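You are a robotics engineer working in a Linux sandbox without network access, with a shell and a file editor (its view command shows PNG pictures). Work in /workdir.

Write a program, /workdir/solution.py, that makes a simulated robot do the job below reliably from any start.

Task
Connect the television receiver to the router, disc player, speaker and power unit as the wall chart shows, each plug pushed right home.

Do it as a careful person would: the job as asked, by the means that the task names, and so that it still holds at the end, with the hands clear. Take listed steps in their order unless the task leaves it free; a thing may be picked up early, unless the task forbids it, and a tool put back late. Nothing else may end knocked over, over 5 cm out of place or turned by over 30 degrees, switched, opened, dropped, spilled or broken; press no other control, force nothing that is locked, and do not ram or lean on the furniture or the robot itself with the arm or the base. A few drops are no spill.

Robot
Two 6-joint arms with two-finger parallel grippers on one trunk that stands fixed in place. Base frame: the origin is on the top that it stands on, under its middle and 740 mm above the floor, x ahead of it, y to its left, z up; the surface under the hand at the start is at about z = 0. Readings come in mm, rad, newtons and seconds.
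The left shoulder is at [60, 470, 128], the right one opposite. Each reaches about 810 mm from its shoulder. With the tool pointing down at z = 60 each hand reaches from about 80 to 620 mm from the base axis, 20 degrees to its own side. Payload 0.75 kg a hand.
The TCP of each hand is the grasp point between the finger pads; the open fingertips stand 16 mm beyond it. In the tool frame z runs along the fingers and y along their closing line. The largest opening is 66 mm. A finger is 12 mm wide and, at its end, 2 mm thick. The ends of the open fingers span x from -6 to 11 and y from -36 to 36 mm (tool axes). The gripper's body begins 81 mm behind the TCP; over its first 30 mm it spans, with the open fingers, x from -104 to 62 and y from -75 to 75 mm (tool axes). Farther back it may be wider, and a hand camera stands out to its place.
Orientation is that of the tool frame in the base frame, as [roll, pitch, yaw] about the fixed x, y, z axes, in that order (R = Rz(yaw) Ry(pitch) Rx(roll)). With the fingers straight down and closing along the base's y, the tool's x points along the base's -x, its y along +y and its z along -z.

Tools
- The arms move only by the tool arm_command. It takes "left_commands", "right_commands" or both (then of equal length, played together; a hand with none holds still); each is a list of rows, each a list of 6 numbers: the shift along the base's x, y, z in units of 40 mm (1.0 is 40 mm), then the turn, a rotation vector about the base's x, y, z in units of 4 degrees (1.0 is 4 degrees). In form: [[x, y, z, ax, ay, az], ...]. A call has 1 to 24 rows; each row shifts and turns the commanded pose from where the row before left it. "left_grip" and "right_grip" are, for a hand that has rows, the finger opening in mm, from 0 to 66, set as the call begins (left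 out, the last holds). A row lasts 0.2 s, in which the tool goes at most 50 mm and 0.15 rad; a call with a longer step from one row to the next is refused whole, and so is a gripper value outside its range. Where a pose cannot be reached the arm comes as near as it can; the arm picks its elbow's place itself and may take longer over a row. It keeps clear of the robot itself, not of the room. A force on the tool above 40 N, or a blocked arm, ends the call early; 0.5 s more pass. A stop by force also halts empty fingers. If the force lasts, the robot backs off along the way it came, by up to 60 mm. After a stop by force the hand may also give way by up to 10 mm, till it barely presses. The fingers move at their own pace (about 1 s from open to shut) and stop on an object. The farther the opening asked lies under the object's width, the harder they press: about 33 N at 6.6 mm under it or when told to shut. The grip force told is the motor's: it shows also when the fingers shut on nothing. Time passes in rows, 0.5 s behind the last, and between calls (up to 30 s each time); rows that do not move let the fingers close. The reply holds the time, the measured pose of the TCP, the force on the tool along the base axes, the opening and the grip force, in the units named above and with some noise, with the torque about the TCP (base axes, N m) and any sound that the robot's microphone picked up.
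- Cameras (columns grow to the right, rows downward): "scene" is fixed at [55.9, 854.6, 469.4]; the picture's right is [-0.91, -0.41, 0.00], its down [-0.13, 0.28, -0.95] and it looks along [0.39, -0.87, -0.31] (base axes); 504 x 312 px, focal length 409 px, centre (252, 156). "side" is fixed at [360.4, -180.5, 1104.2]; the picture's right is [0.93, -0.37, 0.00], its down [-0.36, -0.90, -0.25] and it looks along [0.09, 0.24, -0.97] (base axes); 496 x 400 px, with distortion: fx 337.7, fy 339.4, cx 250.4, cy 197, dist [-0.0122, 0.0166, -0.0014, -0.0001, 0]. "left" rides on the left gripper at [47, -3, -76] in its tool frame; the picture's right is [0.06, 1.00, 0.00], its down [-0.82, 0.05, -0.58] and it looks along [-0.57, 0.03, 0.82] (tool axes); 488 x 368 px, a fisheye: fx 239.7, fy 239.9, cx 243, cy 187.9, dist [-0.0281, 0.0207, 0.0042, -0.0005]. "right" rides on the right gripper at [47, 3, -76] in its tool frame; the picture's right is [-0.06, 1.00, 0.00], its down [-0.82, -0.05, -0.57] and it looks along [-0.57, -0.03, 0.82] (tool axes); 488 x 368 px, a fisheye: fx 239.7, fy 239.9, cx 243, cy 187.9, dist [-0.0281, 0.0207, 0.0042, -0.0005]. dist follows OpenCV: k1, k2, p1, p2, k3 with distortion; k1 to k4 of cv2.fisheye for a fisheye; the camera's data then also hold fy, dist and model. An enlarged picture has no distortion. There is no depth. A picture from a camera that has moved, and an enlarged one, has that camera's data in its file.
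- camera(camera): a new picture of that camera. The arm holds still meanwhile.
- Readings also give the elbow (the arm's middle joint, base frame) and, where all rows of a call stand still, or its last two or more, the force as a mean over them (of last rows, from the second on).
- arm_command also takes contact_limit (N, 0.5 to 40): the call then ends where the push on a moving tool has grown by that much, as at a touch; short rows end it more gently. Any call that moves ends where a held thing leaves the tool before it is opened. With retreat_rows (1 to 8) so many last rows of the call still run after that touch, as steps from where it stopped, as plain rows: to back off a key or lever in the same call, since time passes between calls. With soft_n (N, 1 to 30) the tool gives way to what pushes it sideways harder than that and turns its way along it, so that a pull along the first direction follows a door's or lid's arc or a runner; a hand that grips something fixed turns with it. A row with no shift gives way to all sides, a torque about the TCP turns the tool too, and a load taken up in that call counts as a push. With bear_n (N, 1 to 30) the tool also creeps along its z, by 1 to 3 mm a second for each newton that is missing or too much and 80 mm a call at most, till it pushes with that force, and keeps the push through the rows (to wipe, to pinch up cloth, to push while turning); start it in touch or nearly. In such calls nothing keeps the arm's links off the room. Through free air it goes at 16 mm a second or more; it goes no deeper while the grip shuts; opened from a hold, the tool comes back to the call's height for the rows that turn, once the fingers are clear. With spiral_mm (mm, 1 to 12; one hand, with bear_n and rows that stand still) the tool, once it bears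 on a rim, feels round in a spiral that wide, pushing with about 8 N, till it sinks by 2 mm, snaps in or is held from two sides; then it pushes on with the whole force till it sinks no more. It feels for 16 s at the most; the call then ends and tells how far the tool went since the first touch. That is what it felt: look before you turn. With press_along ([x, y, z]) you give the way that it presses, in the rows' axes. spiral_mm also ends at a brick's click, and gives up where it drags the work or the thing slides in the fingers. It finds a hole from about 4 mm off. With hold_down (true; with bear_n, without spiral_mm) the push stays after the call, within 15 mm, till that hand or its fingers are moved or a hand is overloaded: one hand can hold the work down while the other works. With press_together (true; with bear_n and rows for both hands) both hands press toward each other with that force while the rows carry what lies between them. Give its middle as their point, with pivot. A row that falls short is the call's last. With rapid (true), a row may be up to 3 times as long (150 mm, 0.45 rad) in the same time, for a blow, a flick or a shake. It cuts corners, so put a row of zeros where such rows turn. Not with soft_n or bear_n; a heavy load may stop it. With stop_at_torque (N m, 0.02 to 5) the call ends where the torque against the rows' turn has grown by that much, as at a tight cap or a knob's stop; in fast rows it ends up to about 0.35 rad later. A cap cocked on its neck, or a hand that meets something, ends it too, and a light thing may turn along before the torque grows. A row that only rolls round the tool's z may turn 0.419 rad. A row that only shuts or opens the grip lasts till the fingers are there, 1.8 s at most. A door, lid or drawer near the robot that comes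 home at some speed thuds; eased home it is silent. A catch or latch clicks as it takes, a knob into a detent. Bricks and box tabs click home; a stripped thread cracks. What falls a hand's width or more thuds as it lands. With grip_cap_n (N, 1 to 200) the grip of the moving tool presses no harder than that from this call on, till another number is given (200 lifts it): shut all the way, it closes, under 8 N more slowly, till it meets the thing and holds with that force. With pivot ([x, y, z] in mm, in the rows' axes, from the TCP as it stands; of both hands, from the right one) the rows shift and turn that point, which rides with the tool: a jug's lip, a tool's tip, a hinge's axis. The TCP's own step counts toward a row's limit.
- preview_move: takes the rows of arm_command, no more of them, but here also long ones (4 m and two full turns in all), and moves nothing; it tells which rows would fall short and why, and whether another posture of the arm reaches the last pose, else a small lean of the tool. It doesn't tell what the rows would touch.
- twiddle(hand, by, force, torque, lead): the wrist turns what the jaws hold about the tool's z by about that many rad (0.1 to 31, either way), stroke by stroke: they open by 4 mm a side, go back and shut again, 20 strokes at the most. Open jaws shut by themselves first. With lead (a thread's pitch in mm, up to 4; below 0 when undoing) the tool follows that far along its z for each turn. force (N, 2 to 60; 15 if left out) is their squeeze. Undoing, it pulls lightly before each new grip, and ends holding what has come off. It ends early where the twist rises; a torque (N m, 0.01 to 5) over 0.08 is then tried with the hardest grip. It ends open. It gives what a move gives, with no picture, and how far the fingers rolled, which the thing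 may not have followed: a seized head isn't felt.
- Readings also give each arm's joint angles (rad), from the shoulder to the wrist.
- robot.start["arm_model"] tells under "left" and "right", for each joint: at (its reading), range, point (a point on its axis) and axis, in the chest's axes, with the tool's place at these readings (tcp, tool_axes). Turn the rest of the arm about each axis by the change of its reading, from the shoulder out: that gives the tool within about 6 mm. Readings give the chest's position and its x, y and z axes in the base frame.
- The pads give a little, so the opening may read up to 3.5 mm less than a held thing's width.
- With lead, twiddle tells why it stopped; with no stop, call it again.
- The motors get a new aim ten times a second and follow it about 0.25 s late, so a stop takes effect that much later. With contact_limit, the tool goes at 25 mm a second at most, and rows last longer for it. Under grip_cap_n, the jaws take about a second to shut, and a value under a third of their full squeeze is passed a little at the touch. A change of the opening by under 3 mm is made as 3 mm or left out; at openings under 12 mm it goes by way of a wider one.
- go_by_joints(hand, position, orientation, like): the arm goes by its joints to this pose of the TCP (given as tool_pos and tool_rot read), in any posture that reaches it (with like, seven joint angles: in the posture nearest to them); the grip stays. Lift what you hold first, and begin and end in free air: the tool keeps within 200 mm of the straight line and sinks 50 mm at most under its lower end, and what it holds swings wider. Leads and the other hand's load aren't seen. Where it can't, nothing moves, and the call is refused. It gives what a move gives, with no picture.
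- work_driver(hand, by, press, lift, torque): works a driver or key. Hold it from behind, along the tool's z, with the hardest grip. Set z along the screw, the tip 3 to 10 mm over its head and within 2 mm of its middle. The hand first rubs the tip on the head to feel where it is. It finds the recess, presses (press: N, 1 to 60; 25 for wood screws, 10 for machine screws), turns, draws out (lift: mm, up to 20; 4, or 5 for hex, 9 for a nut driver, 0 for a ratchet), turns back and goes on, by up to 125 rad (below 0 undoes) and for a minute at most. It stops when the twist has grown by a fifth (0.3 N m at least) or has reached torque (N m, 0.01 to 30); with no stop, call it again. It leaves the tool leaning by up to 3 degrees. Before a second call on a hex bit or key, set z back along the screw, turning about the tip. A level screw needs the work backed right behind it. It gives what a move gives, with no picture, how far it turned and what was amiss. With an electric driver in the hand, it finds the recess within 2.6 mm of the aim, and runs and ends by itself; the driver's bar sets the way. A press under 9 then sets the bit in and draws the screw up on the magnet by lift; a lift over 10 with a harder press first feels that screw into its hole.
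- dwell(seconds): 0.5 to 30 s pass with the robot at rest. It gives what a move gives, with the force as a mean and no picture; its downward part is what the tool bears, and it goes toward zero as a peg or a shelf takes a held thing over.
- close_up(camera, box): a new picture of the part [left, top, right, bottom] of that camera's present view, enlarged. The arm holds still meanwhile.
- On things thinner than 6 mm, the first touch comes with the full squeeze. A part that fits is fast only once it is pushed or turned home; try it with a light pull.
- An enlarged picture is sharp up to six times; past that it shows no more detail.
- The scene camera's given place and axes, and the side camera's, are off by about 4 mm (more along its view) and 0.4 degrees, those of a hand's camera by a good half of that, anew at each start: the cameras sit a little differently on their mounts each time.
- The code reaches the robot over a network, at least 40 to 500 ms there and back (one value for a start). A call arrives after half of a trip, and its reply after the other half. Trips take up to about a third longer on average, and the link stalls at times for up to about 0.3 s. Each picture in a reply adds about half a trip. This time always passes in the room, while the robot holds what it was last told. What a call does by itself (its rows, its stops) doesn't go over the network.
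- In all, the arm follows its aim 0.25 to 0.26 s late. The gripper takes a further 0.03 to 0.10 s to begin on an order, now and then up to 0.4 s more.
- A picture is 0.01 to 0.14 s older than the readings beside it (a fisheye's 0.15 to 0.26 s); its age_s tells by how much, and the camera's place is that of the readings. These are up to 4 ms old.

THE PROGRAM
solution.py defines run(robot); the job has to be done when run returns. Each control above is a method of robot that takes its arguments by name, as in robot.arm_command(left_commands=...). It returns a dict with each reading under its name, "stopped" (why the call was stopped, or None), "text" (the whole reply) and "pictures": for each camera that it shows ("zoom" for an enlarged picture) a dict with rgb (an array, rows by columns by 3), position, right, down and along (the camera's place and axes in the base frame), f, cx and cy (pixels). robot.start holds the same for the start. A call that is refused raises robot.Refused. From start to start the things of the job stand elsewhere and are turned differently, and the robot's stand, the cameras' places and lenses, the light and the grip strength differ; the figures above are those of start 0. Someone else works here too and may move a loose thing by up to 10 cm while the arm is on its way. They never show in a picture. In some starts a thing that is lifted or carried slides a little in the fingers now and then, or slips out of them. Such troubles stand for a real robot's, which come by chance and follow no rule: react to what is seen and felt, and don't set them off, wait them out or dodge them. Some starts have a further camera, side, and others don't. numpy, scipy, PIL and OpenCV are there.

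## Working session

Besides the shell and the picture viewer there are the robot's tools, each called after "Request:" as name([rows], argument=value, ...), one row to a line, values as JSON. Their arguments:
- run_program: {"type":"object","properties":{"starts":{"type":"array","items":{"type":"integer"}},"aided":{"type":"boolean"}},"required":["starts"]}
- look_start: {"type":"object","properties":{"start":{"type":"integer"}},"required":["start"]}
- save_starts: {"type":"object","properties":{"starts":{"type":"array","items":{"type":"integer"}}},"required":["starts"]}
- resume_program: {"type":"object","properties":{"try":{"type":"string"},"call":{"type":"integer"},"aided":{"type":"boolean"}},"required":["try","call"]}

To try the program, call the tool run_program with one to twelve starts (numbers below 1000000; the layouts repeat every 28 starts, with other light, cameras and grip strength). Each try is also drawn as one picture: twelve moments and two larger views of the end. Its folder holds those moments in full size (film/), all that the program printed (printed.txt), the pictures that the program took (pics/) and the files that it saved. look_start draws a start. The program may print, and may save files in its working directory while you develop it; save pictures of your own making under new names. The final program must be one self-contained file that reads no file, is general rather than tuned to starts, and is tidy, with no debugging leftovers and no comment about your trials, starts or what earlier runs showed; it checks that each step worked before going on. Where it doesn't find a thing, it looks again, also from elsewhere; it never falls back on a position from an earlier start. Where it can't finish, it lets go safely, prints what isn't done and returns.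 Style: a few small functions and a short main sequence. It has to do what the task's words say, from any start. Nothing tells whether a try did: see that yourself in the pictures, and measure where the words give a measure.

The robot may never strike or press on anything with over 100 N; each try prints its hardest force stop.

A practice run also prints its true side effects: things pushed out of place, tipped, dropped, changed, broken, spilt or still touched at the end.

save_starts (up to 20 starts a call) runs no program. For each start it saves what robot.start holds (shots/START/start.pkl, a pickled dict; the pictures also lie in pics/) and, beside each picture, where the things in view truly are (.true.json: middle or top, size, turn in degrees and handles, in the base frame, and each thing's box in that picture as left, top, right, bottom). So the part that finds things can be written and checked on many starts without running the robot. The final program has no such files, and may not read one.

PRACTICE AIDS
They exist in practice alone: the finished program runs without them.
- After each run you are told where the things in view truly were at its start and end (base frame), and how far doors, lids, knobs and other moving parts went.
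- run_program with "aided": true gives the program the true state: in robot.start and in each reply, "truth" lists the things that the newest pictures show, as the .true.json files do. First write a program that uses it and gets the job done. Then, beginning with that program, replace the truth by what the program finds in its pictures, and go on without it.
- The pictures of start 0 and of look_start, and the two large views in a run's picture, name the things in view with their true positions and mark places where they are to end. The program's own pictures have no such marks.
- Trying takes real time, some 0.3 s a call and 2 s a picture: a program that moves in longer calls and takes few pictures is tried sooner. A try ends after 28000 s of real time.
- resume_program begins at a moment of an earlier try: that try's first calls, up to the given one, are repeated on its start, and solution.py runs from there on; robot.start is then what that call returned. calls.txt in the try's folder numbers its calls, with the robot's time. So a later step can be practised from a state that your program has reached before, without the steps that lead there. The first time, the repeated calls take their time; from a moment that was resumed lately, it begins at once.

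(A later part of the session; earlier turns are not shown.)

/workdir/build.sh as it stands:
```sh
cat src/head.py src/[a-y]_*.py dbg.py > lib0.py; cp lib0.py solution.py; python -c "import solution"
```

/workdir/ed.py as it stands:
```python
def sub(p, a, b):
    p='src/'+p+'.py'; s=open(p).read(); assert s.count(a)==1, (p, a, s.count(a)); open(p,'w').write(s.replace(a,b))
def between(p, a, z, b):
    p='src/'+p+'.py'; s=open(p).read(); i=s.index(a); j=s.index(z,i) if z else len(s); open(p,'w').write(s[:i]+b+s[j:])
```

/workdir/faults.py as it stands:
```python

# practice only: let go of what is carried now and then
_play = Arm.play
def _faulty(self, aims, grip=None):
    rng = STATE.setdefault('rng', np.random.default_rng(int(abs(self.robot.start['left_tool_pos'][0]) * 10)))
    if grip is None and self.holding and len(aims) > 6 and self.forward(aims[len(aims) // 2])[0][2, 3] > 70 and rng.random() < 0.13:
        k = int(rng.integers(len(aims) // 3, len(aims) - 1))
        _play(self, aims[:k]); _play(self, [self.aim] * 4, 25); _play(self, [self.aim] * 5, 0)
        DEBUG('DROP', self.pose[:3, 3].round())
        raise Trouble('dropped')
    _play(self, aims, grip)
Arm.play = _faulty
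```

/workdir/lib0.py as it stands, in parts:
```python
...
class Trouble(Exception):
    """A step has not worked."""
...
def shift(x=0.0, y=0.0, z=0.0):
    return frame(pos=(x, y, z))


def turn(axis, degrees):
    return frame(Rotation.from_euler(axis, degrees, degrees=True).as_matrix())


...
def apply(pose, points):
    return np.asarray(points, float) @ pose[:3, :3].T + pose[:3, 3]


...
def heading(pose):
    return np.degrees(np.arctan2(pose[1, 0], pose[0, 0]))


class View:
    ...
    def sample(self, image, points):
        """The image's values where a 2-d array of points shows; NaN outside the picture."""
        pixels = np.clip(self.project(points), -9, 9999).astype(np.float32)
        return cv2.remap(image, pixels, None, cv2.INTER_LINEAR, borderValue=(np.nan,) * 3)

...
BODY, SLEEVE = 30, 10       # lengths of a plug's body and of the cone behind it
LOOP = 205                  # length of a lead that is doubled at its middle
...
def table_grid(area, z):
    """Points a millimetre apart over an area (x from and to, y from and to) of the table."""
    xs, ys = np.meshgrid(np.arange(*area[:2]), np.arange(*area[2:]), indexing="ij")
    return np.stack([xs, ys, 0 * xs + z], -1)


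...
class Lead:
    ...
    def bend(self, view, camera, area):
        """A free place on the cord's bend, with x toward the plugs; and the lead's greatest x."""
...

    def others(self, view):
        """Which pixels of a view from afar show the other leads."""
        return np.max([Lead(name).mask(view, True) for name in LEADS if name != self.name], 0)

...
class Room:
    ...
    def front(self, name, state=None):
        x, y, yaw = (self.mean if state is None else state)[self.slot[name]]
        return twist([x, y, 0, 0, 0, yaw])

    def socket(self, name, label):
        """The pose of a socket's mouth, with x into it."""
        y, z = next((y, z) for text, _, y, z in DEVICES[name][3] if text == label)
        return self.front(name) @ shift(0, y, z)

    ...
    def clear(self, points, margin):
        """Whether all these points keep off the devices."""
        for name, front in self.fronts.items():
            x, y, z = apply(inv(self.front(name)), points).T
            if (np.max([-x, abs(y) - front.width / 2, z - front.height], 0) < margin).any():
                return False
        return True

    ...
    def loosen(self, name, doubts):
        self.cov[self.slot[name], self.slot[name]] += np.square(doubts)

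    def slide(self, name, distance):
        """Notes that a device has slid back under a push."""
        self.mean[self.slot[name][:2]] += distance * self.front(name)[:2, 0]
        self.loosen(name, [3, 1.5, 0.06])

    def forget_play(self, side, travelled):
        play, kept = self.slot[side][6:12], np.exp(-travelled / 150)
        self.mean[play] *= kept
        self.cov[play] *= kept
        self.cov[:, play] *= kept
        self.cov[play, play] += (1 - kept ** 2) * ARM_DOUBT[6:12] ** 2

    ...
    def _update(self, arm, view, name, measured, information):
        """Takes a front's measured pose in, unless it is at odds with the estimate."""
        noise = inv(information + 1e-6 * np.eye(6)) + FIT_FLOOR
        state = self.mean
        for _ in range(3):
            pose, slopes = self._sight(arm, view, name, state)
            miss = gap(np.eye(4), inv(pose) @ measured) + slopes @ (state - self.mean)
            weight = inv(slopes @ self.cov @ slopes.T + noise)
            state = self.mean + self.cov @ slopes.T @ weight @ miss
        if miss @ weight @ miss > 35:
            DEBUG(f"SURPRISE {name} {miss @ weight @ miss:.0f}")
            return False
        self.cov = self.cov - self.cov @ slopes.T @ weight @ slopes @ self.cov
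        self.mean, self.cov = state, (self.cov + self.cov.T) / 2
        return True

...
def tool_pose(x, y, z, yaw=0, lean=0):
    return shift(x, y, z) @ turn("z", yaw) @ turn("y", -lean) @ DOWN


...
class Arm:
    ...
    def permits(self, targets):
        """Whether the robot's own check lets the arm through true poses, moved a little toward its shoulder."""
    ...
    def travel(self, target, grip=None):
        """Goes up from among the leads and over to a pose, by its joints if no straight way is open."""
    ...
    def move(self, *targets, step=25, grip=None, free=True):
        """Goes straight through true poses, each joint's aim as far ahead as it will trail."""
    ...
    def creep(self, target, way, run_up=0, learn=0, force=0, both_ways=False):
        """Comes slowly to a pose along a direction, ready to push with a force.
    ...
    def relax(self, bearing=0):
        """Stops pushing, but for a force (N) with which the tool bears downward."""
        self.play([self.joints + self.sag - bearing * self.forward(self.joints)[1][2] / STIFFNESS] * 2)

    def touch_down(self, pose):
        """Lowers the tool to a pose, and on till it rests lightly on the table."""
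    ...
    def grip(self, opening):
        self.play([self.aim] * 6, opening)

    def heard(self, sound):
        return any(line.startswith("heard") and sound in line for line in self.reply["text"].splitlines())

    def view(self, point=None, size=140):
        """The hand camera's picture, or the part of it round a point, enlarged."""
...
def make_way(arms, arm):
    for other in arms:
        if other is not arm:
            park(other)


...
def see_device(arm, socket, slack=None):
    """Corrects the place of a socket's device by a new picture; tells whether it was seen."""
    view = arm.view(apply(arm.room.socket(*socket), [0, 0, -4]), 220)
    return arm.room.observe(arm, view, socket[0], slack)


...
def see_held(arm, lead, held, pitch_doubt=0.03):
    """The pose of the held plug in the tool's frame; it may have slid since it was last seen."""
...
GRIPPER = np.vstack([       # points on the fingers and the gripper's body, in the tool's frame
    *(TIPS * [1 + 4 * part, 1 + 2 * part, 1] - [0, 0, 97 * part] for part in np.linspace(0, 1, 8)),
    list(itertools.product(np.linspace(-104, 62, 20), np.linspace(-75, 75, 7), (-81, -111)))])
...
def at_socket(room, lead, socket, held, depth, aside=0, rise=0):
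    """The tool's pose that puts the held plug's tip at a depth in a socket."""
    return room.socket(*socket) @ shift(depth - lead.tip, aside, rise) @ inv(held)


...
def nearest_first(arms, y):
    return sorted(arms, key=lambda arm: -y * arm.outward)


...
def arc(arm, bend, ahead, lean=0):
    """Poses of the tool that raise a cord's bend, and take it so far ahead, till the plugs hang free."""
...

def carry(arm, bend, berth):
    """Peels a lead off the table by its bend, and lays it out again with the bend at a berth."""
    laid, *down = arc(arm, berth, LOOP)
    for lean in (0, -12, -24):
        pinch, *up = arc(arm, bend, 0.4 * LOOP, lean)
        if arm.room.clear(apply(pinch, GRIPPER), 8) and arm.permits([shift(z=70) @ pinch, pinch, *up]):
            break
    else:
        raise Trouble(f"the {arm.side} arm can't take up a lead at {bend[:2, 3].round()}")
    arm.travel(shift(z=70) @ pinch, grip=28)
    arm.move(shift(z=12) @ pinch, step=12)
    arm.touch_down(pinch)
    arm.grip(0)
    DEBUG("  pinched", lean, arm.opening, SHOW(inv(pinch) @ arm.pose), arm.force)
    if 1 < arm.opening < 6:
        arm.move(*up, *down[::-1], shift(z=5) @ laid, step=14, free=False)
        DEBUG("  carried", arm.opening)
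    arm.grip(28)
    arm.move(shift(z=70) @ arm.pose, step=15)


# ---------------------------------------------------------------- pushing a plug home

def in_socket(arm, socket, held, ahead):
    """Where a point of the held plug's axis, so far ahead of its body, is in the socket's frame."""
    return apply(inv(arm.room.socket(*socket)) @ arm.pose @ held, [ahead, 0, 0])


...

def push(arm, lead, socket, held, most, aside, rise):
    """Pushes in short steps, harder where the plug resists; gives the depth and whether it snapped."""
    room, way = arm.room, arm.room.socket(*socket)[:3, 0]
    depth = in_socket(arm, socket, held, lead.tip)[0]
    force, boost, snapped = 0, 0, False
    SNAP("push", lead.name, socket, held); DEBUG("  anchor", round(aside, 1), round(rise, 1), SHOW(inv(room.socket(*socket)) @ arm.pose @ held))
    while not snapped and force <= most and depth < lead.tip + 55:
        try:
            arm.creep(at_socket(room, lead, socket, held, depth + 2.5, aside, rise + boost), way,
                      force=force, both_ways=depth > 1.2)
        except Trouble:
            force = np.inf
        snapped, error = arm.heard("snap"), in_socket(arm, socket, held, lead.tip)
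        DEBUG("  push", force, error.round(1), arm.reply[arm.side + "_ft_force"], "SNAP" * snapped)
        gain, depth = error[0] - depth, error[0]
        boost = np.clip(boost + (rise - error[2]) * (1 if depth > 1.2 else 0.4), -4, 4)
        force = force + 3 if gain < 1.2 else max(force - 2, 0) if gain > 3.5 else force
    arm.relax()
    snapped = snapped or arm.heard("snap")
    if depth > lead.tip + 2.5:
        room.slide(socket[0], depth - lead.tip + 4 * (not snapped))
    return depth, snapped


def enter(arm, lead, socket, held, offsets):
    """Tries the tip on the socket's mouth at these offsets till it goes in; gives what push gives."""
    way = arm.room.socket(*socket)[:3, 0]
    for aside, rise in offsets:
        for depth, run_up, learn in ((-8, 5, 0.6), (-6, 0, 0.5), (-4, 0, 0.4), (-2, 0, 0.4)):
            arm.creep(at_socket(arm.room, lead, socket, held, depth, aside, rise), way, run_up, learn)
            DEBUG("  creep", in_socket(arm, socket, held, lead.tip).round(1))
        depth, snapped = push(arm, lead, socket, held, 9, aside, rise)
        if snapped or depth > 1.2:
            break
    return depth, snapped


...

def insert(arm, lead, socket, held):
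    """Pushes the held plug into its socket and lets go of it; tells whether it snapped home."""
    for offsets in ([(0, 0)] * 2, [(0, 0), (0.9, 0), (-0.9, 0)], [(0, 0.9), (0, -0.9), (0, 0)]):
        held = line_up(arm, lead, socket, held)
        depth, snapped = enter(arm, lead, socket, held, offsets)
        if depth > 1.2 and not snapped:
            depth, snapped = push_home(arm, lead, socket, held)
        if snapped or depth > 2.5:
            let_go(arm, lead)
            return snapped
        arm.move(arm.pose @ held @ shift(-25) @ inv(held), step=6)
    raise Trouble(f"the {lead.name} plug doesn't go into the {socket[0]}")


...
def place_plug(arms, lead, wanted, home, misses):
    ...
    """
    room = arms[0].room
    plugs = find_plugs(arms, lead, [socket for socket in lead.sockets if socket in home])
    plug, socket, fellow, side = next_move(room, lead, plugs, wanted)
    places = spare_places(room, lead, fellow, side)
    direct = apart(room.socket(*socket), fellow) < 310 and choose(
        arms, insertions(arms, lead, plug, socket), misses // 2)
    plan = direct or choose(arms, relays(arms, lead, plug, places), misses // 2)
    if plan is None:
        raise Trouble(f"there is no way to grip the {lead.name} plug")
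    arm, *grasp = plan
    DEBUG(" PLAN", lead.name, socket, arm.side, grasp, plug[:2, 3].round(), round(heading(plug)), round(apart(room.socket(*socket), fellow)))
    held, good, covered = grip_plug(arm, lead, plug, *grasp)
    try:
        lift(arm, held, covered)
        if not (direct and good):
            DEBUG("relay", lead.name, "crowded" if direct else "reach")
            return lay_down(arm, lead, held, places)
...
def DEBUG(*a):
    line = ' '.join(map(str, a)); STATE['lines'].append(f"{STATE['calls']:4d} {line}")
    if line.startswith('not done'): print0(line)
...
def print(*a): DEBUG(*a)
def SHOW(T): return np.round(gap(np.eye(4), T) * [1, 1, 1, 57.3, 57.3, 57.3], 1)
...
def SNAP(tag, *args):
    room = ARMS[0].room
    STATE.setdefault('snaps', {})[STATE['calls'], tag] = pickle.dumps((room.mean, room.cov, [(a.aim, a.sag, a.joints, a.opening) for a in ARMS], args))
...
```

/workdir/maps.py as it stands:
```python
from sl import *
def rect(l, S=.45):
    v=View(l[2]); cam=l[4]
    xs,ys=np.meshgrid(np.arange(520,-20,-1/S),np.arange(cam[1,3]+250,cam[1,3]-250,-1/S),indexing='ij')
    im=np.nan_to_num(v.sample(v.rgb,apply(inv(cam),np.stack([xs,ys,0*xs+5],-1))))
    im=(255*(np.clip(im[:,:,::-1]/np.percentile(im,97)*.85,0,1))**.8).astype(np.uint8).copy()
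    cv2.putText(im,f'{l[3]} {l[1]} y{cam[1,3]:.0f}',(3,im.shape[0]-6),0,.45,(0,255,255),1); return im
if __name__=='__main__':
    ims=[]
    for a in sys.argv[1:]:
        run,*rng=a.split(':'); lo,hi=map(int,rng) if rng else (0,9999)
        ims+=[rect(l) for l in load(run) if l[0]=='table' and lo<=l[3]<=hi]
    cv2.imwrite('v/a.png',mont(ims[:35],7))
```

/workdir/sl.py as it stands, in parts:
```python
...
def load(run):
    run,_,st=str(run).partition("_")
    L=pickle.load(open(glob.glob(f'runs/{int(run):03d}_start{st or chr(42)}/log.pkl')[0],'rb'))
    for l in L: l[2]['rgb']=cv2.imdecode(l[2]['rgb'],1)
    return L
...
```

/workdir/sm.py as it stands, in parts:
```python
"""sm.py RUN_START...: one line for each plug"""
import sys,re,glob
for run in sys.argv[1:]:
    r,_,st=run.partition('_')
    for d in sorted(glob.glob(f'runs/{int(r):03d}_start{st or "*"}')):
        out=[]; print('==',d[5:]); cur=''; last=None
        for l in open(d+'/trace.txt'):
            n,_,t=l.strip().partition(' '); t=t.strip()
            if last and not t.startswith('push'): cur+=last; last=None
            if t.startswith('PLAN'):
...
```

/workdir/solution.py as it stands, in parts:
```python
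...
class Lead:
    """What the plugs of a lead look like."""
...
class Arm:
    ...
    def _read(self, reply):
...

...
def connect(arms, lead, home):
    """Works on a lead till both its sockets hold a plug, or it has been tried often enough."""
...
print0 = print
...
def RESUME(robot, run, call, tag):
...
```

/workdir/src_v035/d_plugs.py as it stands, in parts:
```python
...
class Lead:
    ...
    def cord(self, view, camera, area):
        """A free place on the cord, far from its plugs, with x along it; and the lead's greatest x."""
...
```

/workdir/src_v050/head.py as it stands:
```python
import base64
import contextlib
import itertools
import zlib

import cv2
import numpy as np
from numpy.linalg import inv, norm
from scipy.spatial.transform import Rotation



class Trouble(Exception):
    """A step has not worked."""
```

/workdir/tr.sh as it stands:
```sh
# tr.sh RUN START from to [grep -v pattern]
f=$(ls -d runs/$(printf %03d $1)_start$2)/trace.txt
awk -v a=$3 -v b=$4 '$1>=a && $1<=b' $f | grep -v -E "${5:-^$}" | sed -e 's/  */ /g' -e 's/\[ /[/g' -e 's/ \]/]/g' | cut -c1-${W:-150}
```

```bash
cd /workdir; cat > t9.py <<'E'
import glob,re,numpy as np
rows=[]
for f in sorted(glob.glob('runs/04[57]_*/trace.txt')+glob.glob('runs/05[01]_*/trace.txt')):
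    cur=None
    for l in open(f):
        m=re.search(r"PLAN (\w+) \('(\w+)",l)
        if m: what=m[1][:3]+'>'+m[2][:3]
        m=re.search(r'anchor (\S+) (\S+)',l)
        if m: cur=dict(run=f[5:-10].replace('start',''),call=l.split()[0],what=what,a=np.array([m[1],m[2]],float),p=[]); rows.append(cur)
        m=re.search(r'push (\S+) \[(.*?)\].*?(SNAP)?$',l.strip())
        if m: cur['p'].append((float(m[1]),*map(float,m[2].split()),bool(m[3])))
print(len(rows)); dev=[]
for r in rows:
    p=np.array(r['p']); q=p[p[:,4]==0]
    d=abs(q[:,2:4]-r['a']).max(0) if len(q) else np.zeros(2); dev.append(d)
    if d.max()>4 or abs(r['a']).max()>2:
        k=abs(q[:,2]-r['a'][0]).argmax() if len(q) else 0
        print(r['run'],r['call'],r['what'],r['a'],d.round(1),f'F{p[k,0]:.0f} depth {p[k-1,1]:.0f}>{p[k,1]:.0f} end {p[-1,1]:.0f}','S'*int(p[-1,4]))
print(np.percentile(dev,[50,90,95],axis=0))
E
python t9.py
```

```text
570
045_17 155 net>rou [0. 0.] [4.2 3.2] F8 depth 34>39 end 40 
047_14 243 pow>pow [0. 0.] [4.6 3.3] F9 depth 8>15 end 16 
047_17 166 net>rou [0. 0.] [4.4 0.5] F9 depth 10>14 end 39 
047_19 295 pow>pow [0. 0.] [9.8 1. ] F9 depth 3>13 end 34 
047_22 276 pow>pow [0. 0.] [6.2 0.9] F9 depth 6>12 end 16 
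047_22 290 pow>pow [0.2 0.1] [4.4 0.3] F15 depth 7>8 end 10 S
047_27 312 pow>pow [-0.9  0.2] [7.7 0.3] F12 depth 10>19 end 35 S
050_1012 248 pow>pow [0.2 0. ] [8.3 0.9] F12 depth 9>10 end 12 S
050_12098 282 pow>pow [0. 0.] [4.7 0.5] F9 depth 8>11 end 23 
050_5051 206 net>rou [-3.9  0.2] [0.3 0.4] F0 depth 13>8 end 13 S
050_7070 268 pow>pow [-0.2 -0.1] [7.6 1.5] F9 depth 6>12 end 20 S
050_8081 170 net>rou [0. 0.] [6.8 2.1] F9 depth 11>16 end 41 
050_9095 231 pow>pow [0. 0.] [5.8 2.3] F9 depth 5>10 end 22 
050_9095 248 pow>pow [0.2 0.3] [7.8 1.4] F15 depth 6>10 end 11 S
051_1 316 pow>pow [0.2 0.2] [8.5 2.1] F12 depth 7>14 end 54 S
051_5 162 net>rou [0. 0.] [5.2 1.3] F7 depth 13>17 end 35 
051_5 184 net>rou [-0.2  0.5] [6.3 0.9] F12 depth 8>10 end 13 S
051_5 282 pow>pow [0.3 0.2] [13.8  5.9] F28 depth 22>21 end 21 
051_5 298 pow>pow [ 15.3 -21.3] [26.5 19. ] F3 depth -66>-89 end -167 
051_9 191 pow>pow [0. 0.] [4.6 4. ] F9 depth 8>14 end 20 
051_9 204 pow>pow [ 0.4 -0.1] [6.1 4.5] F26 depth 24>25 end 25 
[[0.6 0.5]
 [1.5 1.2]
 [2.5 1.4]]
```

```bash
cd /workdir; cat > e_tmp.py <<'E'
from ed import *
# --- a device that swerves under the push
between('e_room', "    def slide(self, name, distance):", "    def forget_play", '''    def slide(self, name, back, aside):
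        """Notes that a device has slid under a push."""
        self.mean[self.slot[name][:2]] += self.front(name)[:2, :2] @ [back, aside]
        self.loosen(name, [3, 1.5 + abs(aside) / 3, 0.06])

''')
between('i_hand', "def push(arm,", "def enter(", '''def push(arm, lead, socket, held, most, aside, rise):
    """Pushes in short steps, harder where the plug resists, till it snaps home or swerves.

    Gives the depth of its tip and whether it snapped.
    """
    room, way = arm.room, arm.room.socket(*socket)[:3, 0]
    depth = in_socket(arm, socket, held, lead.tip)[0]
    force, boost, snapped, astray = 0, 0, False, np.zeros(2)
    SNAP("push", lead.name, socket, held); DEBUG("  anchor", round(aside, 1), round(rise, 1), SHOW(inv(room.socket(*socket)) @ arm.pose @ held))
    while not snapped and force <= most and norm(astray) < 6 and depth < lead.tip + 55:
        try:
            arm.creep(at_socket(room, lead, socket, held, depth + 2.5, aside, rise + boost), way,
                      force=force, both_ways=depth > 1.2)
        except Trouble:
            force = np.inf
        snapped, tip = arm.heard("snap"), in_socket(arm, socket, held, lead.tip)
        DEBUG("  push", force, tip.round(1), arm.force, "SNAP" * snapped)
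        gain, depth, astray = tip[0] - depth, tip[0], tip[1:] - [aside, rise]
        boost = np.clip(boost - astray[1] * (1 if depth > 1.2 else 0.4), -4, 4)
        force = force + 3 if gain < 1.2 else max(force - 2, 0) if gain > 3.5 else force
    arm.relax()
    snapped = snapped or arm.heard("snap")
    if depth > lead.tip + 2.5 or (depth > 2.5 and abs(astray[0]) > 3):
        room.slide(socket[0], max(0, depth - lead.tip + 4 * (not snapped)), astray[0])
    return depth, snapped


''')
between('i_hand', "    for _ in range(3):\n        see_device(arm, socket, slack=0)", "def insert(", '''    for _ in range(4):
        see_device(arm, socket, slack=0)
        held = see_held(arm, lead, held, pitch_doubt=0.08)
        anchor = in_socket(arm, socket, held, 3)[1:]
        depth, snapped = push(arm, lead, socket, held, 28, *anchor) if norm(anchor) < 7 else (0, False)
        if snapped or depth < 2.5:
            break
    return depth, snapped


''')
# --- drawing a plug back by its cord
sub('d_plugs', "    def others(self, view):", '''    def follow(self, view, to_camera, plug):
        """Places on the cord behind a plug that are free of other leads, with x along the cord."""
        masks, lane, places = (self.mask(view, True), self.others(view)), table_grid((-4, 5, -9, 10), 0), []
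        place = shift(*plug[:2, 3], 2.5) @ turn("z", heading(plug)) @ shift(-BODY - SLEEVE)
        for count in range(15):
            place = place @ shift(-10)
            own, others = (np.nan_to_num(view.sample(mask, apply(to_camera @ place, size * lane)))
                           for mask, size in zip(masks, (1, 2)))
            if own.sum() > 8:
                aside = np.average(lane[..., 1], weights=own)
                place = place @ shift(0, aside) @ turn("z", -4 * aside)
                places += [place] if count > 3 and others.sum() < 2 else []
        return places

    def others(self, view):''')
between('i_hand', "def carry(arm, bend, berth):", "\n# ---------------------------------------------------------------- pushing", '''def move_cord(arm, pinch, way):
    """Pinches a cord at a pose of the tool and takes it along a way; tells whether the arm could."""
    if not (arm.room.clear(apply(pinch, GRIPPER), 8) and arm.permits([shift(z=70) @ pinch, pinch, *way[:7]])):
        return False
    arm.travel(shift(z=70) @ pinch, grip=28)
    arm.move(shift(z=12) @ pinch, step=12)
    arm.touch_down(pinch)
    arm.grip(0)
    DEBUG("  pinched", arm.opening, SHOW(inv(pinch) @ arm.pose), arm.force)
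    if 1 < arm.opening < 6:
        arm.move(*way, step=14, free=False)
        DEBUG("  carried", arm.opening)
    arm.grip(28)
    arm.move(shift(z=70) @ arm.pose, step=15)
    return True


def carry(arm, bend, berth):
    """Peels a lead off the table by its bend, and lays it out again with the bend at a berth."""
    laid, *down = arc(arm, berth, LOOP)
    for lean in (0, -12, -24):
        pinch, *up = arc(arm, bend, 0.4 * LOOP, lean)
        if move_cord(arm, pinch, [*up, *down[::-1], shift(z=5) @ laid]):
            return
    raise Trouble(f"the {arm.side} arm can't take up a lead at {bend[:2, 3].round()}")


def draw_back(arms, lead, plug):
    """Draws a plug away from the devices by its cord; tells whether there was a way to."""
    room = arms[0].room
    places = lead.follow(*room.overview, plug)
    for arm, place in itertools.product(nearest_first(arms, plug[1, 3]), places):
        pull = room.between(lead)[:2] - [240, 0] - place[:2, 3]
        pinch = tool_pose(*place[:2, 3], 16, (heading(place) + 90) % 180 - 90)
        make_way(arms, arm)
        if move_cord(arm, pinch, [shift(z=8) @ pinch, shift(*pull * 100 / max(100, norm(pull)), 8) @ pinch]):
            DEBUG("drawn back", lead.name, plug[:2, 3].round(), place[:2, 3].round())
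            return True
    return False

''')
sub('j_job', """    if plan is None:
        raise""", """    room_ahead = room.front("receiver")[0, 3] - plug[0, 3]
    if room_ahead < (130 if plan is None or misses in (1, 3) else 40) and draw_back(arms, lead, plug):
        return
    if plan is None:
        raise""")
E
python e_tmp.py; sh build.sh; python - <<'E'
import pickle
for r in('051_start3','051_start16'):
    print([k[0] for k in pickle.load(open(f'runs/{r}/snaps.pkl','rb'))[1] if k[1]=='connect'])
E
```

```text
[100, 128, 179, 205, 226, 246, 266, 318, 357, 363, 391, 421, 471, 519, 543, 595, 643, 665, 684, 703, 722, 742, 777, 807, 861, 879, 897, 916, 936]
[81, 131, 184, 237, 265, 270, 275, 280, 286, 310, 357, 379, 426, 450, 501, 550, 572, 578, 583, 588, 593, 615, 621, 626, 631, 636]
```

```bash
cd /workdir; cat > e_tmp.py <<'E'
from ed import *
sub('i_hand', '''def move_cord(arm, pinch, way):
    """Pinches a cord at a pose of the tool and takes it along a way; tells whether the arm could."""
    if not (arm.room.clear(apply(pinch, GRIPPER), 8) and arm.permits([shift(z=70) @ pinch, pinch, *way[:7]])):
        return False
''', '''def can_pinch(arm, pinch, *way):
    return arm.room.clear(apply(pinch, GRIPPER), 8) and arm.permits([shift(z=70) @ pinch, pinch, *way])


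def move_cord(arm, pinch, *way):
    """Pinches a cord at a pose of the tool, and takes it along a way."""
''')
sub('i_hand', """    arm.move(shift(z=70) @ arm.pose, step=15)
    return True
""", """    arm.move(shift(z=70) @ arm.pose, step=15)
""")
sub('i_hand', """        pinch, *up = arc(arm, bend, 0.4 * LOOP, lean)
        if move_cord(arm, pinch, [*up, *down[::-1], shift(z=5) @ laid]):
            return
""", """        up = arc(arm, bend, 0.4 * LOOP, lean)
        if can_pinch(arm, *up):
            return move_cord(arm, *up, *down[::-1], shift(z=5) @ laid)
""")
sub('i_hand', """        make_way(arms, arm)
        if move_cord(arm, pinch, [shift(z=8) @ pinch, shift(*pull * 100 / max(100, norm(pull)), 8) @ pinch]):
""", """        way = pinch, shift(z=8) @ pinch, shift(*pull * 100 / max(100, norm(pull)), 8) @ pinch
        make_way(arms, arm)
        if can_pinch(arm, *way):
            move_cord(arm, *way)
""")
sub('j_job', """    room_ahead = room.front("receiver")[0, 3] - plug[0, 3]
    if room_ahead < (130 if plan is None or misses in (1, 3) else 40) and draw_back(arms, lead, plug):
""", """    cramped = room.front("receiver")[0, 3] - plug[0, 3] < (90 if plan is None or misses else 40)
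    if cramped and draw_back(arms, lead, plug):
""")
E
python e_tmp.py; sh build.sh; cat > resume.py <<'E'

def run0(robot):
    arms, (name, home) = RESUME(robot, RUN, CALL, 'connect')
    for a in arms: a._read(robot.start)
    connect(arms, Lead(name), home)
    print0(home)
E
(echo "RUN, CALL = '051_start3', 179"; cat resume.py) >> solution.py
```

```text
(no output)
```

Request:
resume_program(try="051_start3", call=179)

```text
start 3: the program ran to its end; ended at 609 s after 100 calls; force stops 0; side effects: none; picture: runs/052_start3/film.png
truly, at the start (base frame, mm): network lead middle [254.0, 54.0, 3.0]; network plug middle [332.0, 154.0, 7.0], turned -61.0 degrees; network plug middle [381.0, 63.0, 7.0], turned -65.0 degrees; video lead middle [305.0, 324.0, 3.0]; video plug middle [430.0, 321.0, 6.0], turned -116.0 degrees; video plug middle [385.0, 228.0, 6.0], turned -116.0 degrees; audio lead middle [193.0, -149.0, 3.0]; audio plug middle [290.0, -66.0, 6.0], turned -74.0 degrees; audio plug middle [320.0, -166.0, 6.0], turned -74.0 degrees; power lead middle [312.0, -54.0, 3.0]; power plug middle [436.0, -36.0, 7.0], turned -106.0 degrees; power plug middle [407.0, -135.0, 7.0], turned -106.0 degrees; speaker middle [574.0, -192.0, 85.0], turned -90.0 degrees; receiver middle [574.0, 5.0, 45.0], turned -90.0 degrees; disc player middle [574.0, 238.0, 43.0], turned -90.0 degrees; power unit middle [574.0, -282.0, 45.0], turned -90.0 degrees
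truly, at the end (base frame, mm): network lead middle [418.0, 239.0, 26.0]; network plug middle [485.0, 371.0, 45.0], turned 92.0 degrees; network plug middle [485.0, 119.0, 45.0], turned 88.0 degrees; video lead middle [124.0, 263.0, 3.0]; video plug middle [238.0, 305.0, 6.0], turned -98.0 degrees; video plug middle [235.0, 217.0, 6.0], turned -82.0 degrees; audio lead middle [129.0, -258.0, 3.0]; audio plug middle [237.0, -213.0, 6.0], turned -93.0 degrees; audio plug middle [251.0, -276.0, 6.0], turned -74.0 degrees; power lead middle [259.0, -154.0, 3.0]; power plug middle [374.0, -120.0, 7.0], turned -99.0 degrees; power plug middle [372.0, -195.0, 7.0], turned -82.0 degrees; router middle [574.0, 373.0, 80.0], turned -89.0 degrees; battery lid middle [405.0, 475.0, 18.0], turned -90.0 degrees; battery rest middle [355.0, 475.0, 9.0], turned -90.0 degrees; copper-ended battery middle [340.0, 475.0, 13.0], turned -90.0 degrees
{('receiver', 'NETWORK'): np.True_, ('router', 'NETWORK'): np.True_}
troubles 0 relays 2 calls 279 cpu 7
```

```bash
cd /workdir; python sm.py 52 | cut -c1-250; sh build.sh; (echo "RUN, CALL = '051_start16', 265"; cat resume.py) >> solution.py
```

```text
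== 052_start3
184 net>rou l0,0 @415,119,-122 12.8 COVERED [198 relay network reach]
210 net>rou l20,180 @345,235,133 12.8 [222 relay network reach] [230 by joints]
236 net>rou l40 @361,303,68 12.8 F9:16 F3:11S out0.6
```

Request:
resume_program(try="051_start16", call=265)

```text
start 16: the program ran to its end; ended at 552 s after 63 calls; force stops 0; side effects: none; picture: runs/053_start16/film.png
truly, at the start (base frame, mm): network lead middle [213.0, 115.0, 3.0]; network plug middle [333.0, 156.0, 7.0], turned -95.0 degrees; network plug middle [324.0, 53.0, 7.0], turned -95.0 degrees; video lead middle [171.0, 266.0, 3.0]; video plug middle [269.0, 344.0, 6.0], turned -76.0 degrees; video plug middle [294.0, 243.0, 6.0], turned -76.0 degrees; audio lead middle [227.0, -199.0, 3.0]; audio plug middle [345.0, -149.0, 6.0], turned -91.0 degrees; audio plug middle [343.0, -253.0, 6.0], turned -91.0 degrees; power lead middle [205.0, -53.0, 3.0]; power plug middle [311.0, 15.0, 7.0], turned -82.0 degrees; power plug middle [326.0, -88.0, 7.0], turned -82.0 degrees; speaker middle [524.0, -192.0, 85.0], turned -90.0 degrees; disc player middle [524.0, 238.0, 43.0], turned -90.0 degrees; router middle [504.0, 375.0, 80.0], turned -81.0 degrees; receiver middle [524.0, 5.0, 45.0], turned -90.0 degrees
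truly, at the end (base frame, mm): network lead middle [335.0, 236.0, 22.0]; network plug middle [432.0, 364.0, 44.0], turned -81.0 degrees; network plug middle [436.0, 118.0, 45.0], turned -90.0 degrees; video lead middle [90.0, 260.0, 3.0]; video plug middle [197.0, 313.0, 6.0], turned -94.0 degrees; video plug middle [208.0, 224.0, 6.0], turned -76.0 degrees; audio lead middle [81.0, -262.0, 3.0]; audio plug middle [198.0, -228.0, 6.0], turned -98.0 degrees; audio plug middle [195.0, -299.0, 6.0], turned -83.0 degrees; power lead middle [327.0, -195.0, 23.0]; power plug middle [435.0, -108.0, 45.0], turned -90.0 degrees; power plug middle [433.0, -284.0, 45.0], turned -90.0 degrees; power unit middle [524.0, -283.0, 45.0], turned -89.0 degrees; speaker middle [524.0, -192.0, 85.0], turned -90.0 degrees; copper-ended battery middle [245.0, 475.0, 13.0], turned -90.0 degrees; copper-ended battery middle [290.0, 475.0, 13.0], turned -90.0 degrees
{('receiver', 'NETWORK'): np.True_, ('router', 'NETWORK'): np.True_, ('receiver', 'POWER'): np.True_, ('power unit', 'POWER'): np.True_}
troubles 0 relays 0 calls 328 cpu 4
```

```bash
cd /workdir; python sm.py 53 | cut -c1-250; W=140 sh tr.sh 52 3 179 200 "spot|creep"; python maps.py 51_3:179:184 51_16:265:270
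```

```text
== 053_start16
 [278 drawn back power [ 420. -297.] [ 305. -237.]]
283 pow>pow r40 @323,-258,-38 11.7 F9:7 F18:10S out0.5
 182 plug share 0.49 [2.7 -4. -0. -0.3 -0. -12.5] 
 183 plug share 0.04 [-1.1 -1.6 0. -0.1 0.3 -0.8] 
 184 preview left (0, 0) every row is in reach
 184 PLAN network ('router', 'NETWORK') left [0, 0] [415. 119.] -122 252
 188 plug share 0.57 [1.6 0.3 -0.2 -0.9 -0.2 -0.1] 
 188 gaps [[18, 18], [18, 18], [18, 18], [18, 18], [12.5, 18.0], [18, 18]] ahead [0. 0.]
 194 down [3.1 2.1 -4.5 -0.5 0.1 -0.7] [2.8, 0.0, 6.9]
 196 gripped 12.8 good COVERED
 198 relay network reach
 199 laid at [368. 230.]
```

View /workdir/v/a.png

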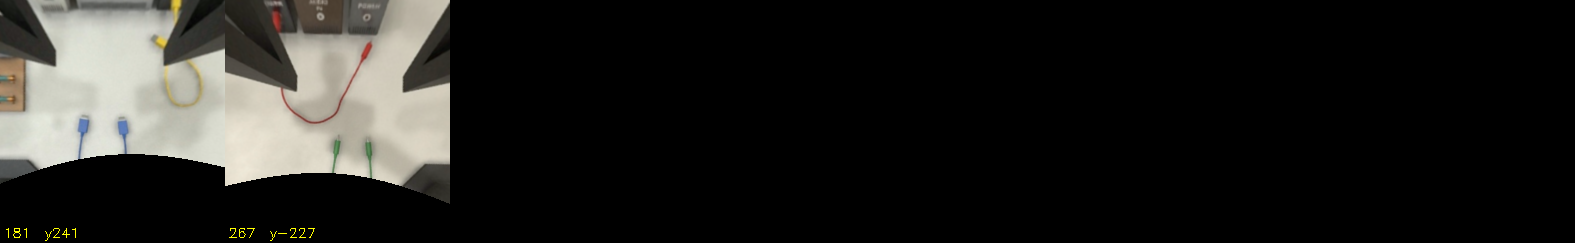

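```bash
cd /workdir; cp -r src src_v054; sh build.sh; cat faults.py >> solution.py; python -c "import solution"
```

```text
(no output)
```

Request:
run_program(starts=[3,5,29,38,40,43,48,55])

```text
start 3: the program ran to its end; ended at 1528 s after 785 calls; force stops 0; side effects: none; picture: runs/054_start3/film.png
truly, at the start (base frame, mm): network lead middle [254.0, 54.0, 3.0]; network plug middle [332.0, 154.0, 7.0], turned -61.0 degrees; network plug middle [381.0, 63.0, 7.0], turned -65.0 degrees; video lead middle [305.0, 324.0, 3.0]; video plug middle [430.0, 321.0, 6.0], turned -116.0 degrees; video plug middle [385.0, 228.0, 6.0], turned -116.0 degrees; audio lead middle [193.0, -149.0, 3.0]; audio plug middle [290.0, -66.0, 6.0], turned -74.0 degrees; audio plug middle [320.0, -166.0, 6.0], turned -74.0 degrees; power lead middle [312.0, -54.0, 3.0]; power plug middle [436.0, -36.0, 7.0], turned -106.0 degrees; power plug middle [407.0, -135.0, 7.0], turned -106.0 degrees; speaker middle [574.0, -192.0, 85.0], turned -90.0 degrees; receiver middle [574.0, 5.0, 45.0], turned -90.0 degrees; disc player middle [574.0, 238.0, 43.0], turned -90.0 degrees; power unit middle [574.0, -282.0, 45.0], turned -90.0 degrees
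truly, at the end (base frame, mm): network lead middle [387.0, 241.0, 25.0]; network plug middle [486.0, 118.0, 45.0], turned 89.0 degrees; network plug middle [481.0, 370.0, 45.0], turned 92.0 degrees; video lead middle [376.0, 113.0, 22.0]; video plug middle [483.0, 197.0, 45.0], turned -90.0 degrees; video plug middle [484.0, 28.0, 45.0], turned -90.0 degrees; audio lead middle [377.0, -105.0, 23.0]; audio plug middle [487.0, -17.0, 45.0], turned -90.0 degrees; audio plug middle [486.0, -192.0, 45.0], turned -90.0 degrees; power lead middle [377.0, -193.0, 22.0]; power plug middle [484.0, -108.0, 45.0], turned -90.0 degrees; power plug middle [484.0, -281.0, 45.0], turned -90.0 degrees; copper-ended battery middle [295.0, 475.0, 13.0], turned -90.0 degrees; copper-ended battery middle [340.0, 475.0, 13.0], turned -90.0 degrees; battery rest middle [355.0, 475.0, 9.0], turned -90.0 degrees; battery lid middle [405.0, 475.0, 18.0], turned -90.0 degrees
troubles 6 relays 4 calls 785 cpu 59

start 5: the program ran to its end; ended at 1132 s after 649 calls; force stops 0; side effects: none; picture: runs/054_start5/film.png
truly, at the start (base frame, mm): network lead middle [207.0, 21.0, 3.0]; network plug middle [321.0, 78.0, 7.0], turned -88.0 degrees; network plug middle [325.0, -26.0, 7.0], turned -88.0 degrees; video lead middle [297.0, 299.0, 3.0]; video plug middle [381.0, 392.0, 6.0], turned -67.0 degrees; video plug middle [422.0, 296.0, 6.0], turned -67.0 degrees; audio lead middle [246.0, -212.0, 4.0]; audio plug middle [351.0, -139.0, 6.0], turned -78.0 degrees; audio plug middle [370.0, -240.0, 6.0], turned -79.0 degrees; power lead middle [309.0, -144.0, 3.0]; power plug middle [394.0, -52.0, 7.0], turned -67.0 degrees; power plug middle [434.0,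 -148.0, 7.0], turned -67.0 degrees; speaker middle [574.0, -192.0, 85.0], turned -90.0 degrees; receiver middle [574.0, 5.0, 45.0], turned -90.0 degrees; disc player middle [574.0, 238.0, 43.0], turned -90.0 degrees; router middle [543.0, 383.0, 80.0], turned -77.0 degrees
truly, at the end (base frame, mm): network lead middle [387.0, 237.0, 22.0]; network plug middle [484.0, 369.0, 45.0], turned -77.0 degrees; network plug middle [486.0, 118.0, 45.0], turned -90.0 degrees; video lead middle [376.0, 113.0, 22.0]; video plug middle [483.0, 197.0, 45.0], turned -89.0 degrees; video plug middle [484.0, 28.0, 45.0], turned -90.0 degrees; audio lead middle [377.0, -105.0, 23.0]; audio plug middle [487.0, -17.0, 45.0], turned -90.0 degrees; audio plug middle [485.0, -192.0, 45.0], turned -90.0 degrees; power lead middle [376.0, -191.0, 22.0]; power plug middle [484.0, -108.0, 45.0], turned -90.0 degrees; power plug middle [482.0, -294.0, 45.0], turned -104.0 degrees; copper-ended battery middle [295.0, 475.0, 13.0], turned -90.0 degrees; copper-ended battery middle [340.0, 475.0, 13.0], turned -90.0 degrees; battery rest middle [355.0, 475.0, 9.0], turned -90.0 degrees; battery lid middle [405.0, 475.0, 18.0], turned -90.0 degrees
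troubles 5 relays 2 calls 649 cpu 47

start 29: the program ran to its end; ended at 1035 s after 656 calls; force stops 0; side effects: none; picture: runs/054_start29/film.png
truly, at the start (base frame, mm): network lead middle [256.0, 151.0, 3.0]; network plug middle [374.0, 199.0, 7.0], turned -92.0 degrees; network plug middle [370.0, 95.0, 7.0], turned -92.0 degrees; video lead middle [230.0, 287.0, 3.0]; video plug middle [336.0, 355.0, 6.0], turned -82.0 degrees; video plug middle [351.0, 252.0, 6.0], turned -82.0 degrees; audio lead middle [315.0, -164.0, 3.0]; audio plug middle [441.0, -186.0, 6.0], turned -124.0 degrees; audio plug middle [383.0, -272.0, 6.0], turned -124.0 degrees; power lead middle [316.0, -16.0, 3.0]; power plug middle [432.0, 33.0, 7.0], turned -92.0 degrees; power plug middle [429.0, -72.0, 7.0], turned -92.0 degrees; speaker middle [574.0, -192.0, 85.0], turned -90.0 degrees; receiver middle [574.0, 5.0, 45.0], turned -90.0 degrees; power unit middle [530.0, -284.0, 45.0], turned -90.0 degrees; disc player middle [574.0, 238.0, 43.0], turned -90.0 degrees
truly, at the end (base frame, mm): network lead middle [389.0, 240.0, 22.0]; network plug middle [486.0, 362.0, 45.0], turned -89.0 degrees; network plug middle [486.0, 118.0, 45.0], turned -90.0 degrees; video lead middle [386.0, 108.0, 37.0]; video plug middle [484.0, 197.0, 45.0], turned 91.0 degrees; video plug middle [484.0, 28.0, 45.0], turned 90.0 degrees; audio lead middle [377.0, -106.0, 23.0]; audio plug middle [487.0, -17.0, 45.0], turned -90.0 degrees; audio plug middle [487.0, -192.0, 45.0], turned -90.0 degrees; power lead middle [377.0, -194.0, 22.0]; power plug middle [485.0, -107.0, 45.0], turned -90.0 degrees; power plug middle [483.0, -286.0, 45.0], turned -90.0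 degrees; copper-ended battery middle [295.0, 475.0, 13.0], turned -90.0 degrees; copper-ended battery middle [340.0, 475.0, 13.0], turned -90.0 degrees; battery rest middle [355.0, 475.0, 9.0], turned -90.0 degrees; battery lid middle [405.0, 475.0, 18.0], turned -90.0 degrees
troubles 5 relays 2 calls 656 cpu 46

start 38: the program ran to its end; ended at 924 s after 593 calls; force stops 0; side effects: none; picture: runs/054_start38/film.png
truly, at the start (base frame, mm): network lead middle [305.0, 141.0, 3.0]; network plug middle [413.0, 206.0, 7.0], turned -82.0 degrees; network plug middle [427.0, 103.0, 7.0], turned -81.0 degrees; video lead middle [278.0, 285.0, 3.0]; video plug middle [382.0, 355.0, 6.0], turned -81.0 degrees; video plug middle [399.0, 252.0, 6.0], turned -81.0 degrees; audio lead middle [221.0, -59.0, 3.0]; audio plug middle [346.0, -40.0, 6.0], turned -106.0 degrees; audio plug middle [320.0, -138.0, 6.0], turned -105.0 degrees; power lead middle [245.0, 57.0, 4.0]; power plug middle [357.0, 119.0, 7.0], turned -80.0 degrees; power plug middle [361.0, 19.0, 7.0], turned -88.0 degrees; speaker middle [574.0, -192.0, 85.0], turned -90.0 degrees; receiver middle [574.0, 5.0, 45.0], turned -90.0 degrees; disc player middle [574.0, 238.0, 43.0], turned -90.0 degrees; power unit middle [561.0, -287.0, 45.0], turned -91.0 degrees
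truly, at the end (base frame, mm): network lead middle [389.0, 242.0, 22.0]; network plug middle [485.0, 367.0, 45.0], turned -89.0 degrees; network plug middle [486.0, 117.0, 45.0], turned -91.0 degrees; video lead middle [377.0, 113.0, 22.0]; video plug middle [484.0, 197.0, 45.0], turned -90.0 degrees; video plug middle [484.0, 27.0, 45.0], turned -90.0 degrees; audio lead middle [377.0, -105.0, 23.0]; audio plug middle [487.0, -18.0, 45.0], turned -90.0 degrees; audio plug middle [486.0, -192.0, 45.0], turned -90.0 degrees; power lead middle [378.0, -196.0, 23.0]; power plug middle [485.0, -108.0, 45.0], turned -90.0 degrees; power plug middle [484.0, -288.0, 46.0], turned -92.0 degrees; copper-ended battery middle [295.0, 475.0, 13.0], turned -90.0 degrees; copper-ended battery middle [340.0, 475.0, 13.0], turned -90.0 degrees; battery rest middle [355.0, 475.0, 9.0], turned -90.0 degrees; battery lid middle [405.0, 475.0, 18.0], turned -90.0 degrees
troubles 2 relays 2 calls 593 cpu 41

start 40: the program ran to its end; ended at 1442 s after 704 calls; force stops 0; side effects: none; picture: runs/054_start40/film.png
truly, at the start (base frame, mm): network lead middle [315.0, 115.0, 3.0]; network plug middle [445.0, 108.0, 7.0], turned -122.0 degrees; network plug middle [390.0, 20.0, 7.0], turned -122.0 degrees; video lead middle [207.0, 201.0, 3.0]; video plug middle [300.0, 285.0, 6.0], turned -72.0 degrees; video plug middle [331.0, 186.0, 6.0], turned -72.0 degrees; audio lead middle [312.0, -329.0, 3.0]; audio plug middle [424.0, -268.0, 6.0], turned -86.0 degrees; audio plug middle [432.0, -372.0, 6.0], turned -86.0 degrees; power lead middle [301.0, -38.0, 3.0]; power plug middle [427.0, -38.0, 7.0], turned -115.0 degrees; power plug middle [383.0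, -132.0, 7.0], turned -115.0 degrees; speaker middle [574.0, -242.0, 85.0], turned -90.0 degrees; disc player middle [574.0, 188.0, 43.0], turned -90.0 degrees; router middle [573.0, 324.0, 80.0], turned -87.0 degrees; receiver middle [574.0, -45.0, 45.0], turned -90.0 degrees
truly, at the end (base frame, mm): network lead middle [390.0, 188.0, 21.0]; network plug middle [484.0, 322.0, 45.0], turned -86.0 degrees; network plug middle [486.0, 67.0, 45.0], turned -90.0 degrees; video lead middle [377.0, 63.0, 22.0]; video plug middle [484.0, 148.0, 45.0], turned -90.0 degrees; video plug middle [484.0, -23.0, 45.0], turned -90.0 degrees; audio lead middle [377.0, -157.0, 23.0]; audio plug middle [486.0, -68.0, 45.0], turned -89.0 degrees; audio plug middle [487.0, -242.0, 45.0], turned -90.0 degrees; power lead middle [377.0, -244.0, 23.0]; power plug middle [485.0, -158.0, 45.0], turned -90.0 degrees; power plug middle [485.0, -332.0, 45.0], turned -90.0 degrees; copper-ended battery middle [295.0, 425.0, 13.0], turned -90.0 degrees; copper-ended battery middle [340.0, 425.0, 13.0], turned -90.0 degrees; battery rest middle [355.0, 425.0, 9.0], turned -90.0 degrees; battery lid middle [405.0, 425.0, 18.0], turned -90.0 degrees
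troubles 4 relays 2 calls 704 cpu 50

start 43: the program ran to its end; ended at 1140 s after 678 calls; force stops 0; side effects: none; picture: runs/054_start43/film.png
truly, at the start (base frame, mm): network lead middle [246.0, 177.0, 3.0]; network plug middle [371.0, 181.0, 7.0], turned -111.0 degrees; network plug middle [334.0, 84.0, 7.0], turned -111.0 degrees; video lead middle [153.0, 200.0, 3.0]; video plug middle [272.0, 250.0, 6.0], turned -89.0 degrees; video plug middle [262.0, 145.0, 6.0], turned -91.0 degrees; audio lead middle [242.0, -164.0, 3.0]; audio plug middle [365.0, -182.0, 6.0], turned -122.0 degrees; audio plug middle [314.0, -272.0, 6.0], turned -123.0 degrees; power lead middle [250.0, -38.0, 3.0]; power plug middle [361.0, 33.0, 7.0], turned -73.0 degrees; power plug middle [363.0, -68.0, 7.0], turned -81.0 degrees; speaker middle [524.0, -192.0, 85.0], turned -90.0 degrees; receiver middle [524.0, 5.0, 45.0], turned -90.0 degrees; disc player middle [524.0, 238.0, 43.0], turned -90.0 degrees; power unit middle [524.0, -282.0, 45.0], turned -90.0 degrees
truly, at the end (base frame, mm): network lead middle [340.0, 242.0, 21.0]; network plug middle [436.0, 369.0, 45.0], turned -90.0 degrees; network plug middle [436.0, 118.0, 45.0], turned -90.0 degrees; video lead middle [326.0, 114.0, 22.0]; video plug middle [433.0, 197.0, 45.0], turned -90.0 degrees; video plug middle [434.0, 28.0, 45.0], turned -90.0 degrees; audio lead middle [327.0, -107.0, 23.0]; audio plug middle [437.0, -17.0, 45.0], turned -90.0 degrees; audio plug middle [437.0, -192.0, 45.0], turned -90.0 degrees; power lead middle [327.0, -193.0, 22.0]; power plug middle [433.0, -282.0, 45.0], turned -89.0 degrees; copper-ended battery middle [290.0, 475.0, 13.0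], turned -90.0 degrees; copper-ended battery middle [245.0, 475.0, 13.0], turned -90.0 degrees; battery lid middle [355.0, 475.0, 18.0], turned -90.0 degrees; battery rest middle [305.0, 475.0, 9.0], turned -90.0 degrees; router middle [525.0, 369.0, 80.0], turned -90.0 degrees
troubles 2 relays 2 calls 678 cpu 47

start 48: the program ran to its end; ended at 1424 s after 835 calls; force stops 0; side effects: none; picture: runs/054_start48/film.png
truly, at the start (base frame, mm): network lead middle [316.0, 135.0, 3.0]; network plug middle [431.0, 188.0, 7.0], turned -89.0 degrees; network plug middle [432.0, 84.0, 7.0], turned -89.0 degrees; video lead middle [249.0, 239.0, 3.0]; video plug middle [330.0, 334.0, 6.0], turned -65.0 degrees; video plug middle [374.0, 240.0, 6.0], turned -65.0 degrees; audio lead middle [257.0, -214.0, 3.0]; audio plug middle [380.0, -179.0, 6.0], turned -98.0 degrees; audio plug middle [365.0, -282.0, 6.0], turned -98.0 degrees; power lead middle [326.0, -24.0, 3.0]; power plug middle [451.0, -14.0, 7.0], turned -110.0 degrees; power plug middle [415.0, -112.0, 7.0], turned -110.0 degrees; speaker middle [574.0, -192.0, 85.0], turned -90.0 degrees; receiver middle [574.0, 5.0, 45.0], turned -90.0 degrees; disc player middle [574.0, 238.0, 43.0], turned -90.0 degrees; power unit middle [552.0, -287.0, 45.0], turned -92.0 degrees
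truly, at the end (base frame, mm): network lead middle [388.0, 241.0, 22.0]; network plug middle [485.0, 366.0, 45.0], turned -88.0 degrees; network plug middle [486.0, 118.0, 45.0], turned -91.0 degrees; video lead middle [377.0, 114.0, 22.0]; video plug middle [484.0, 198.0, 45.0], turned -90.0 degrees; video plug middle [484.0, 28.0, 45.0], turned -90.0 degrees; audio lead middle [377.0, -104.0, 24.0]; audio plug middle [487.0, -17.0, 45.0], turned -90.0 degrees; audio plug middle [486.0, -193.0, 45.0], turned -90.0 degrees; power lead middle [377.0, -192.0, 20.0]; power plug middle [485.0, -107.0, 45.0], turned -90.0 degrees; power plug middle [483.0, -285.0, 44.0], turned -93.0 degrees; copper-ended battery middle [295.0, 475.0, 13.0], turned -90.0 degrees; copper-ended battery middle [340.0, 475.0, 13.0], turned -90.0 degrees; battery rest middle [355.0, 475.0, 9.0], turned -90.0 degrees; battery lid middle [405.0, 475.0, 18.0], turned -90.0 degrees
troubles 7 relays 2 calls 835 cpu 61

start 55: the program ran to its end; ended at 1194 s after 750 calls; force stops 0; side effects: none; picture: runs/054_start55/film.png
truly, at the start (base frame, mm): network lead middle [309.0, 80.0, 5.0]; network plug middle [407.0, 162.0, 7.0], turned -74.0 degrees; network plug middle [434.0, 62.0, 7.0], turned -74.0 degrees; video lead middle [251.0, 235.0, 3.0]; video plug middle [325.0, 337.0, 6.0], turned -60.0 degrees; video plug middle [376.0, 246.0, 6.0], turned -60.0 degrees; audio lead middle [255.0, -219.0, 3.0]; audio plug middle [379.0, -190.0, 6.0], turned -101.0 degrees; audio plug middle [359.0, -292.0, 6.0], turned -101.0 degrees; power lead middle [301.0, -1.0, 3.0]; power plug middle [425.0, -20.0, 7.0], turned -121.0 degrees; power plug middle [368.0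, -107.0, 7.0], turned -124.0 degrees; speaker middle [574.0, -192.0, 85.0], turned -90.0 degrees; receiver middle [574.0, 5.0, 45.0], turned -90.0 degrees; disc player middle [574.0, 238.0, 43.0], turned -90.0 degrees; power unit middle [547.0, -298.0, 45.0], turned -97.0 degrees
truly, at the end (base frame, mm): network lead middle [388.0, 239.0, 22.0]; network plug middle [486.0, 361.0, 45.0], turned -88.0 degrees; network plug middle [486.0, 118.0, 45.0], turned -90.0 degrees; video lead middle [377.0, 114.0, 22.0]; video plug middle [484.0, 198.0, 45.0], turned -90.0 degrees; video plug middle [484.0, 28.0, 45.0], turned -90.0 degrees; audio lead middle [377.0, -105.0, 23.0]; audio plug middle [487.0, -17.0, 45.0], turned -90.0 degrees; audio plug middle [485.0, -192.0, 45.0], turned -90.0 degrees; power lead middle [378.0, -198.0, 23.0]; power plug middle [484.0, -108.0, 45.0], turned -89.0 degrees; power plug middle [483.0, -299.0, 45.0], turned -96.0 degrees; copper-ended battery middle [295.0, 475.0, 13.0], turned -90.0 degrees; copper-ended battery middle [340.0, 475.0, 13.0], turned -90.0 degrees; battery rest middle [355.0, 475.0, 9.0], turned -90.0 degrees; battery lid middle [405.0, 475.0, 18.0], turned -90.0 degrees
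troubles 5 relays 2 calls 750 cpu 51
```

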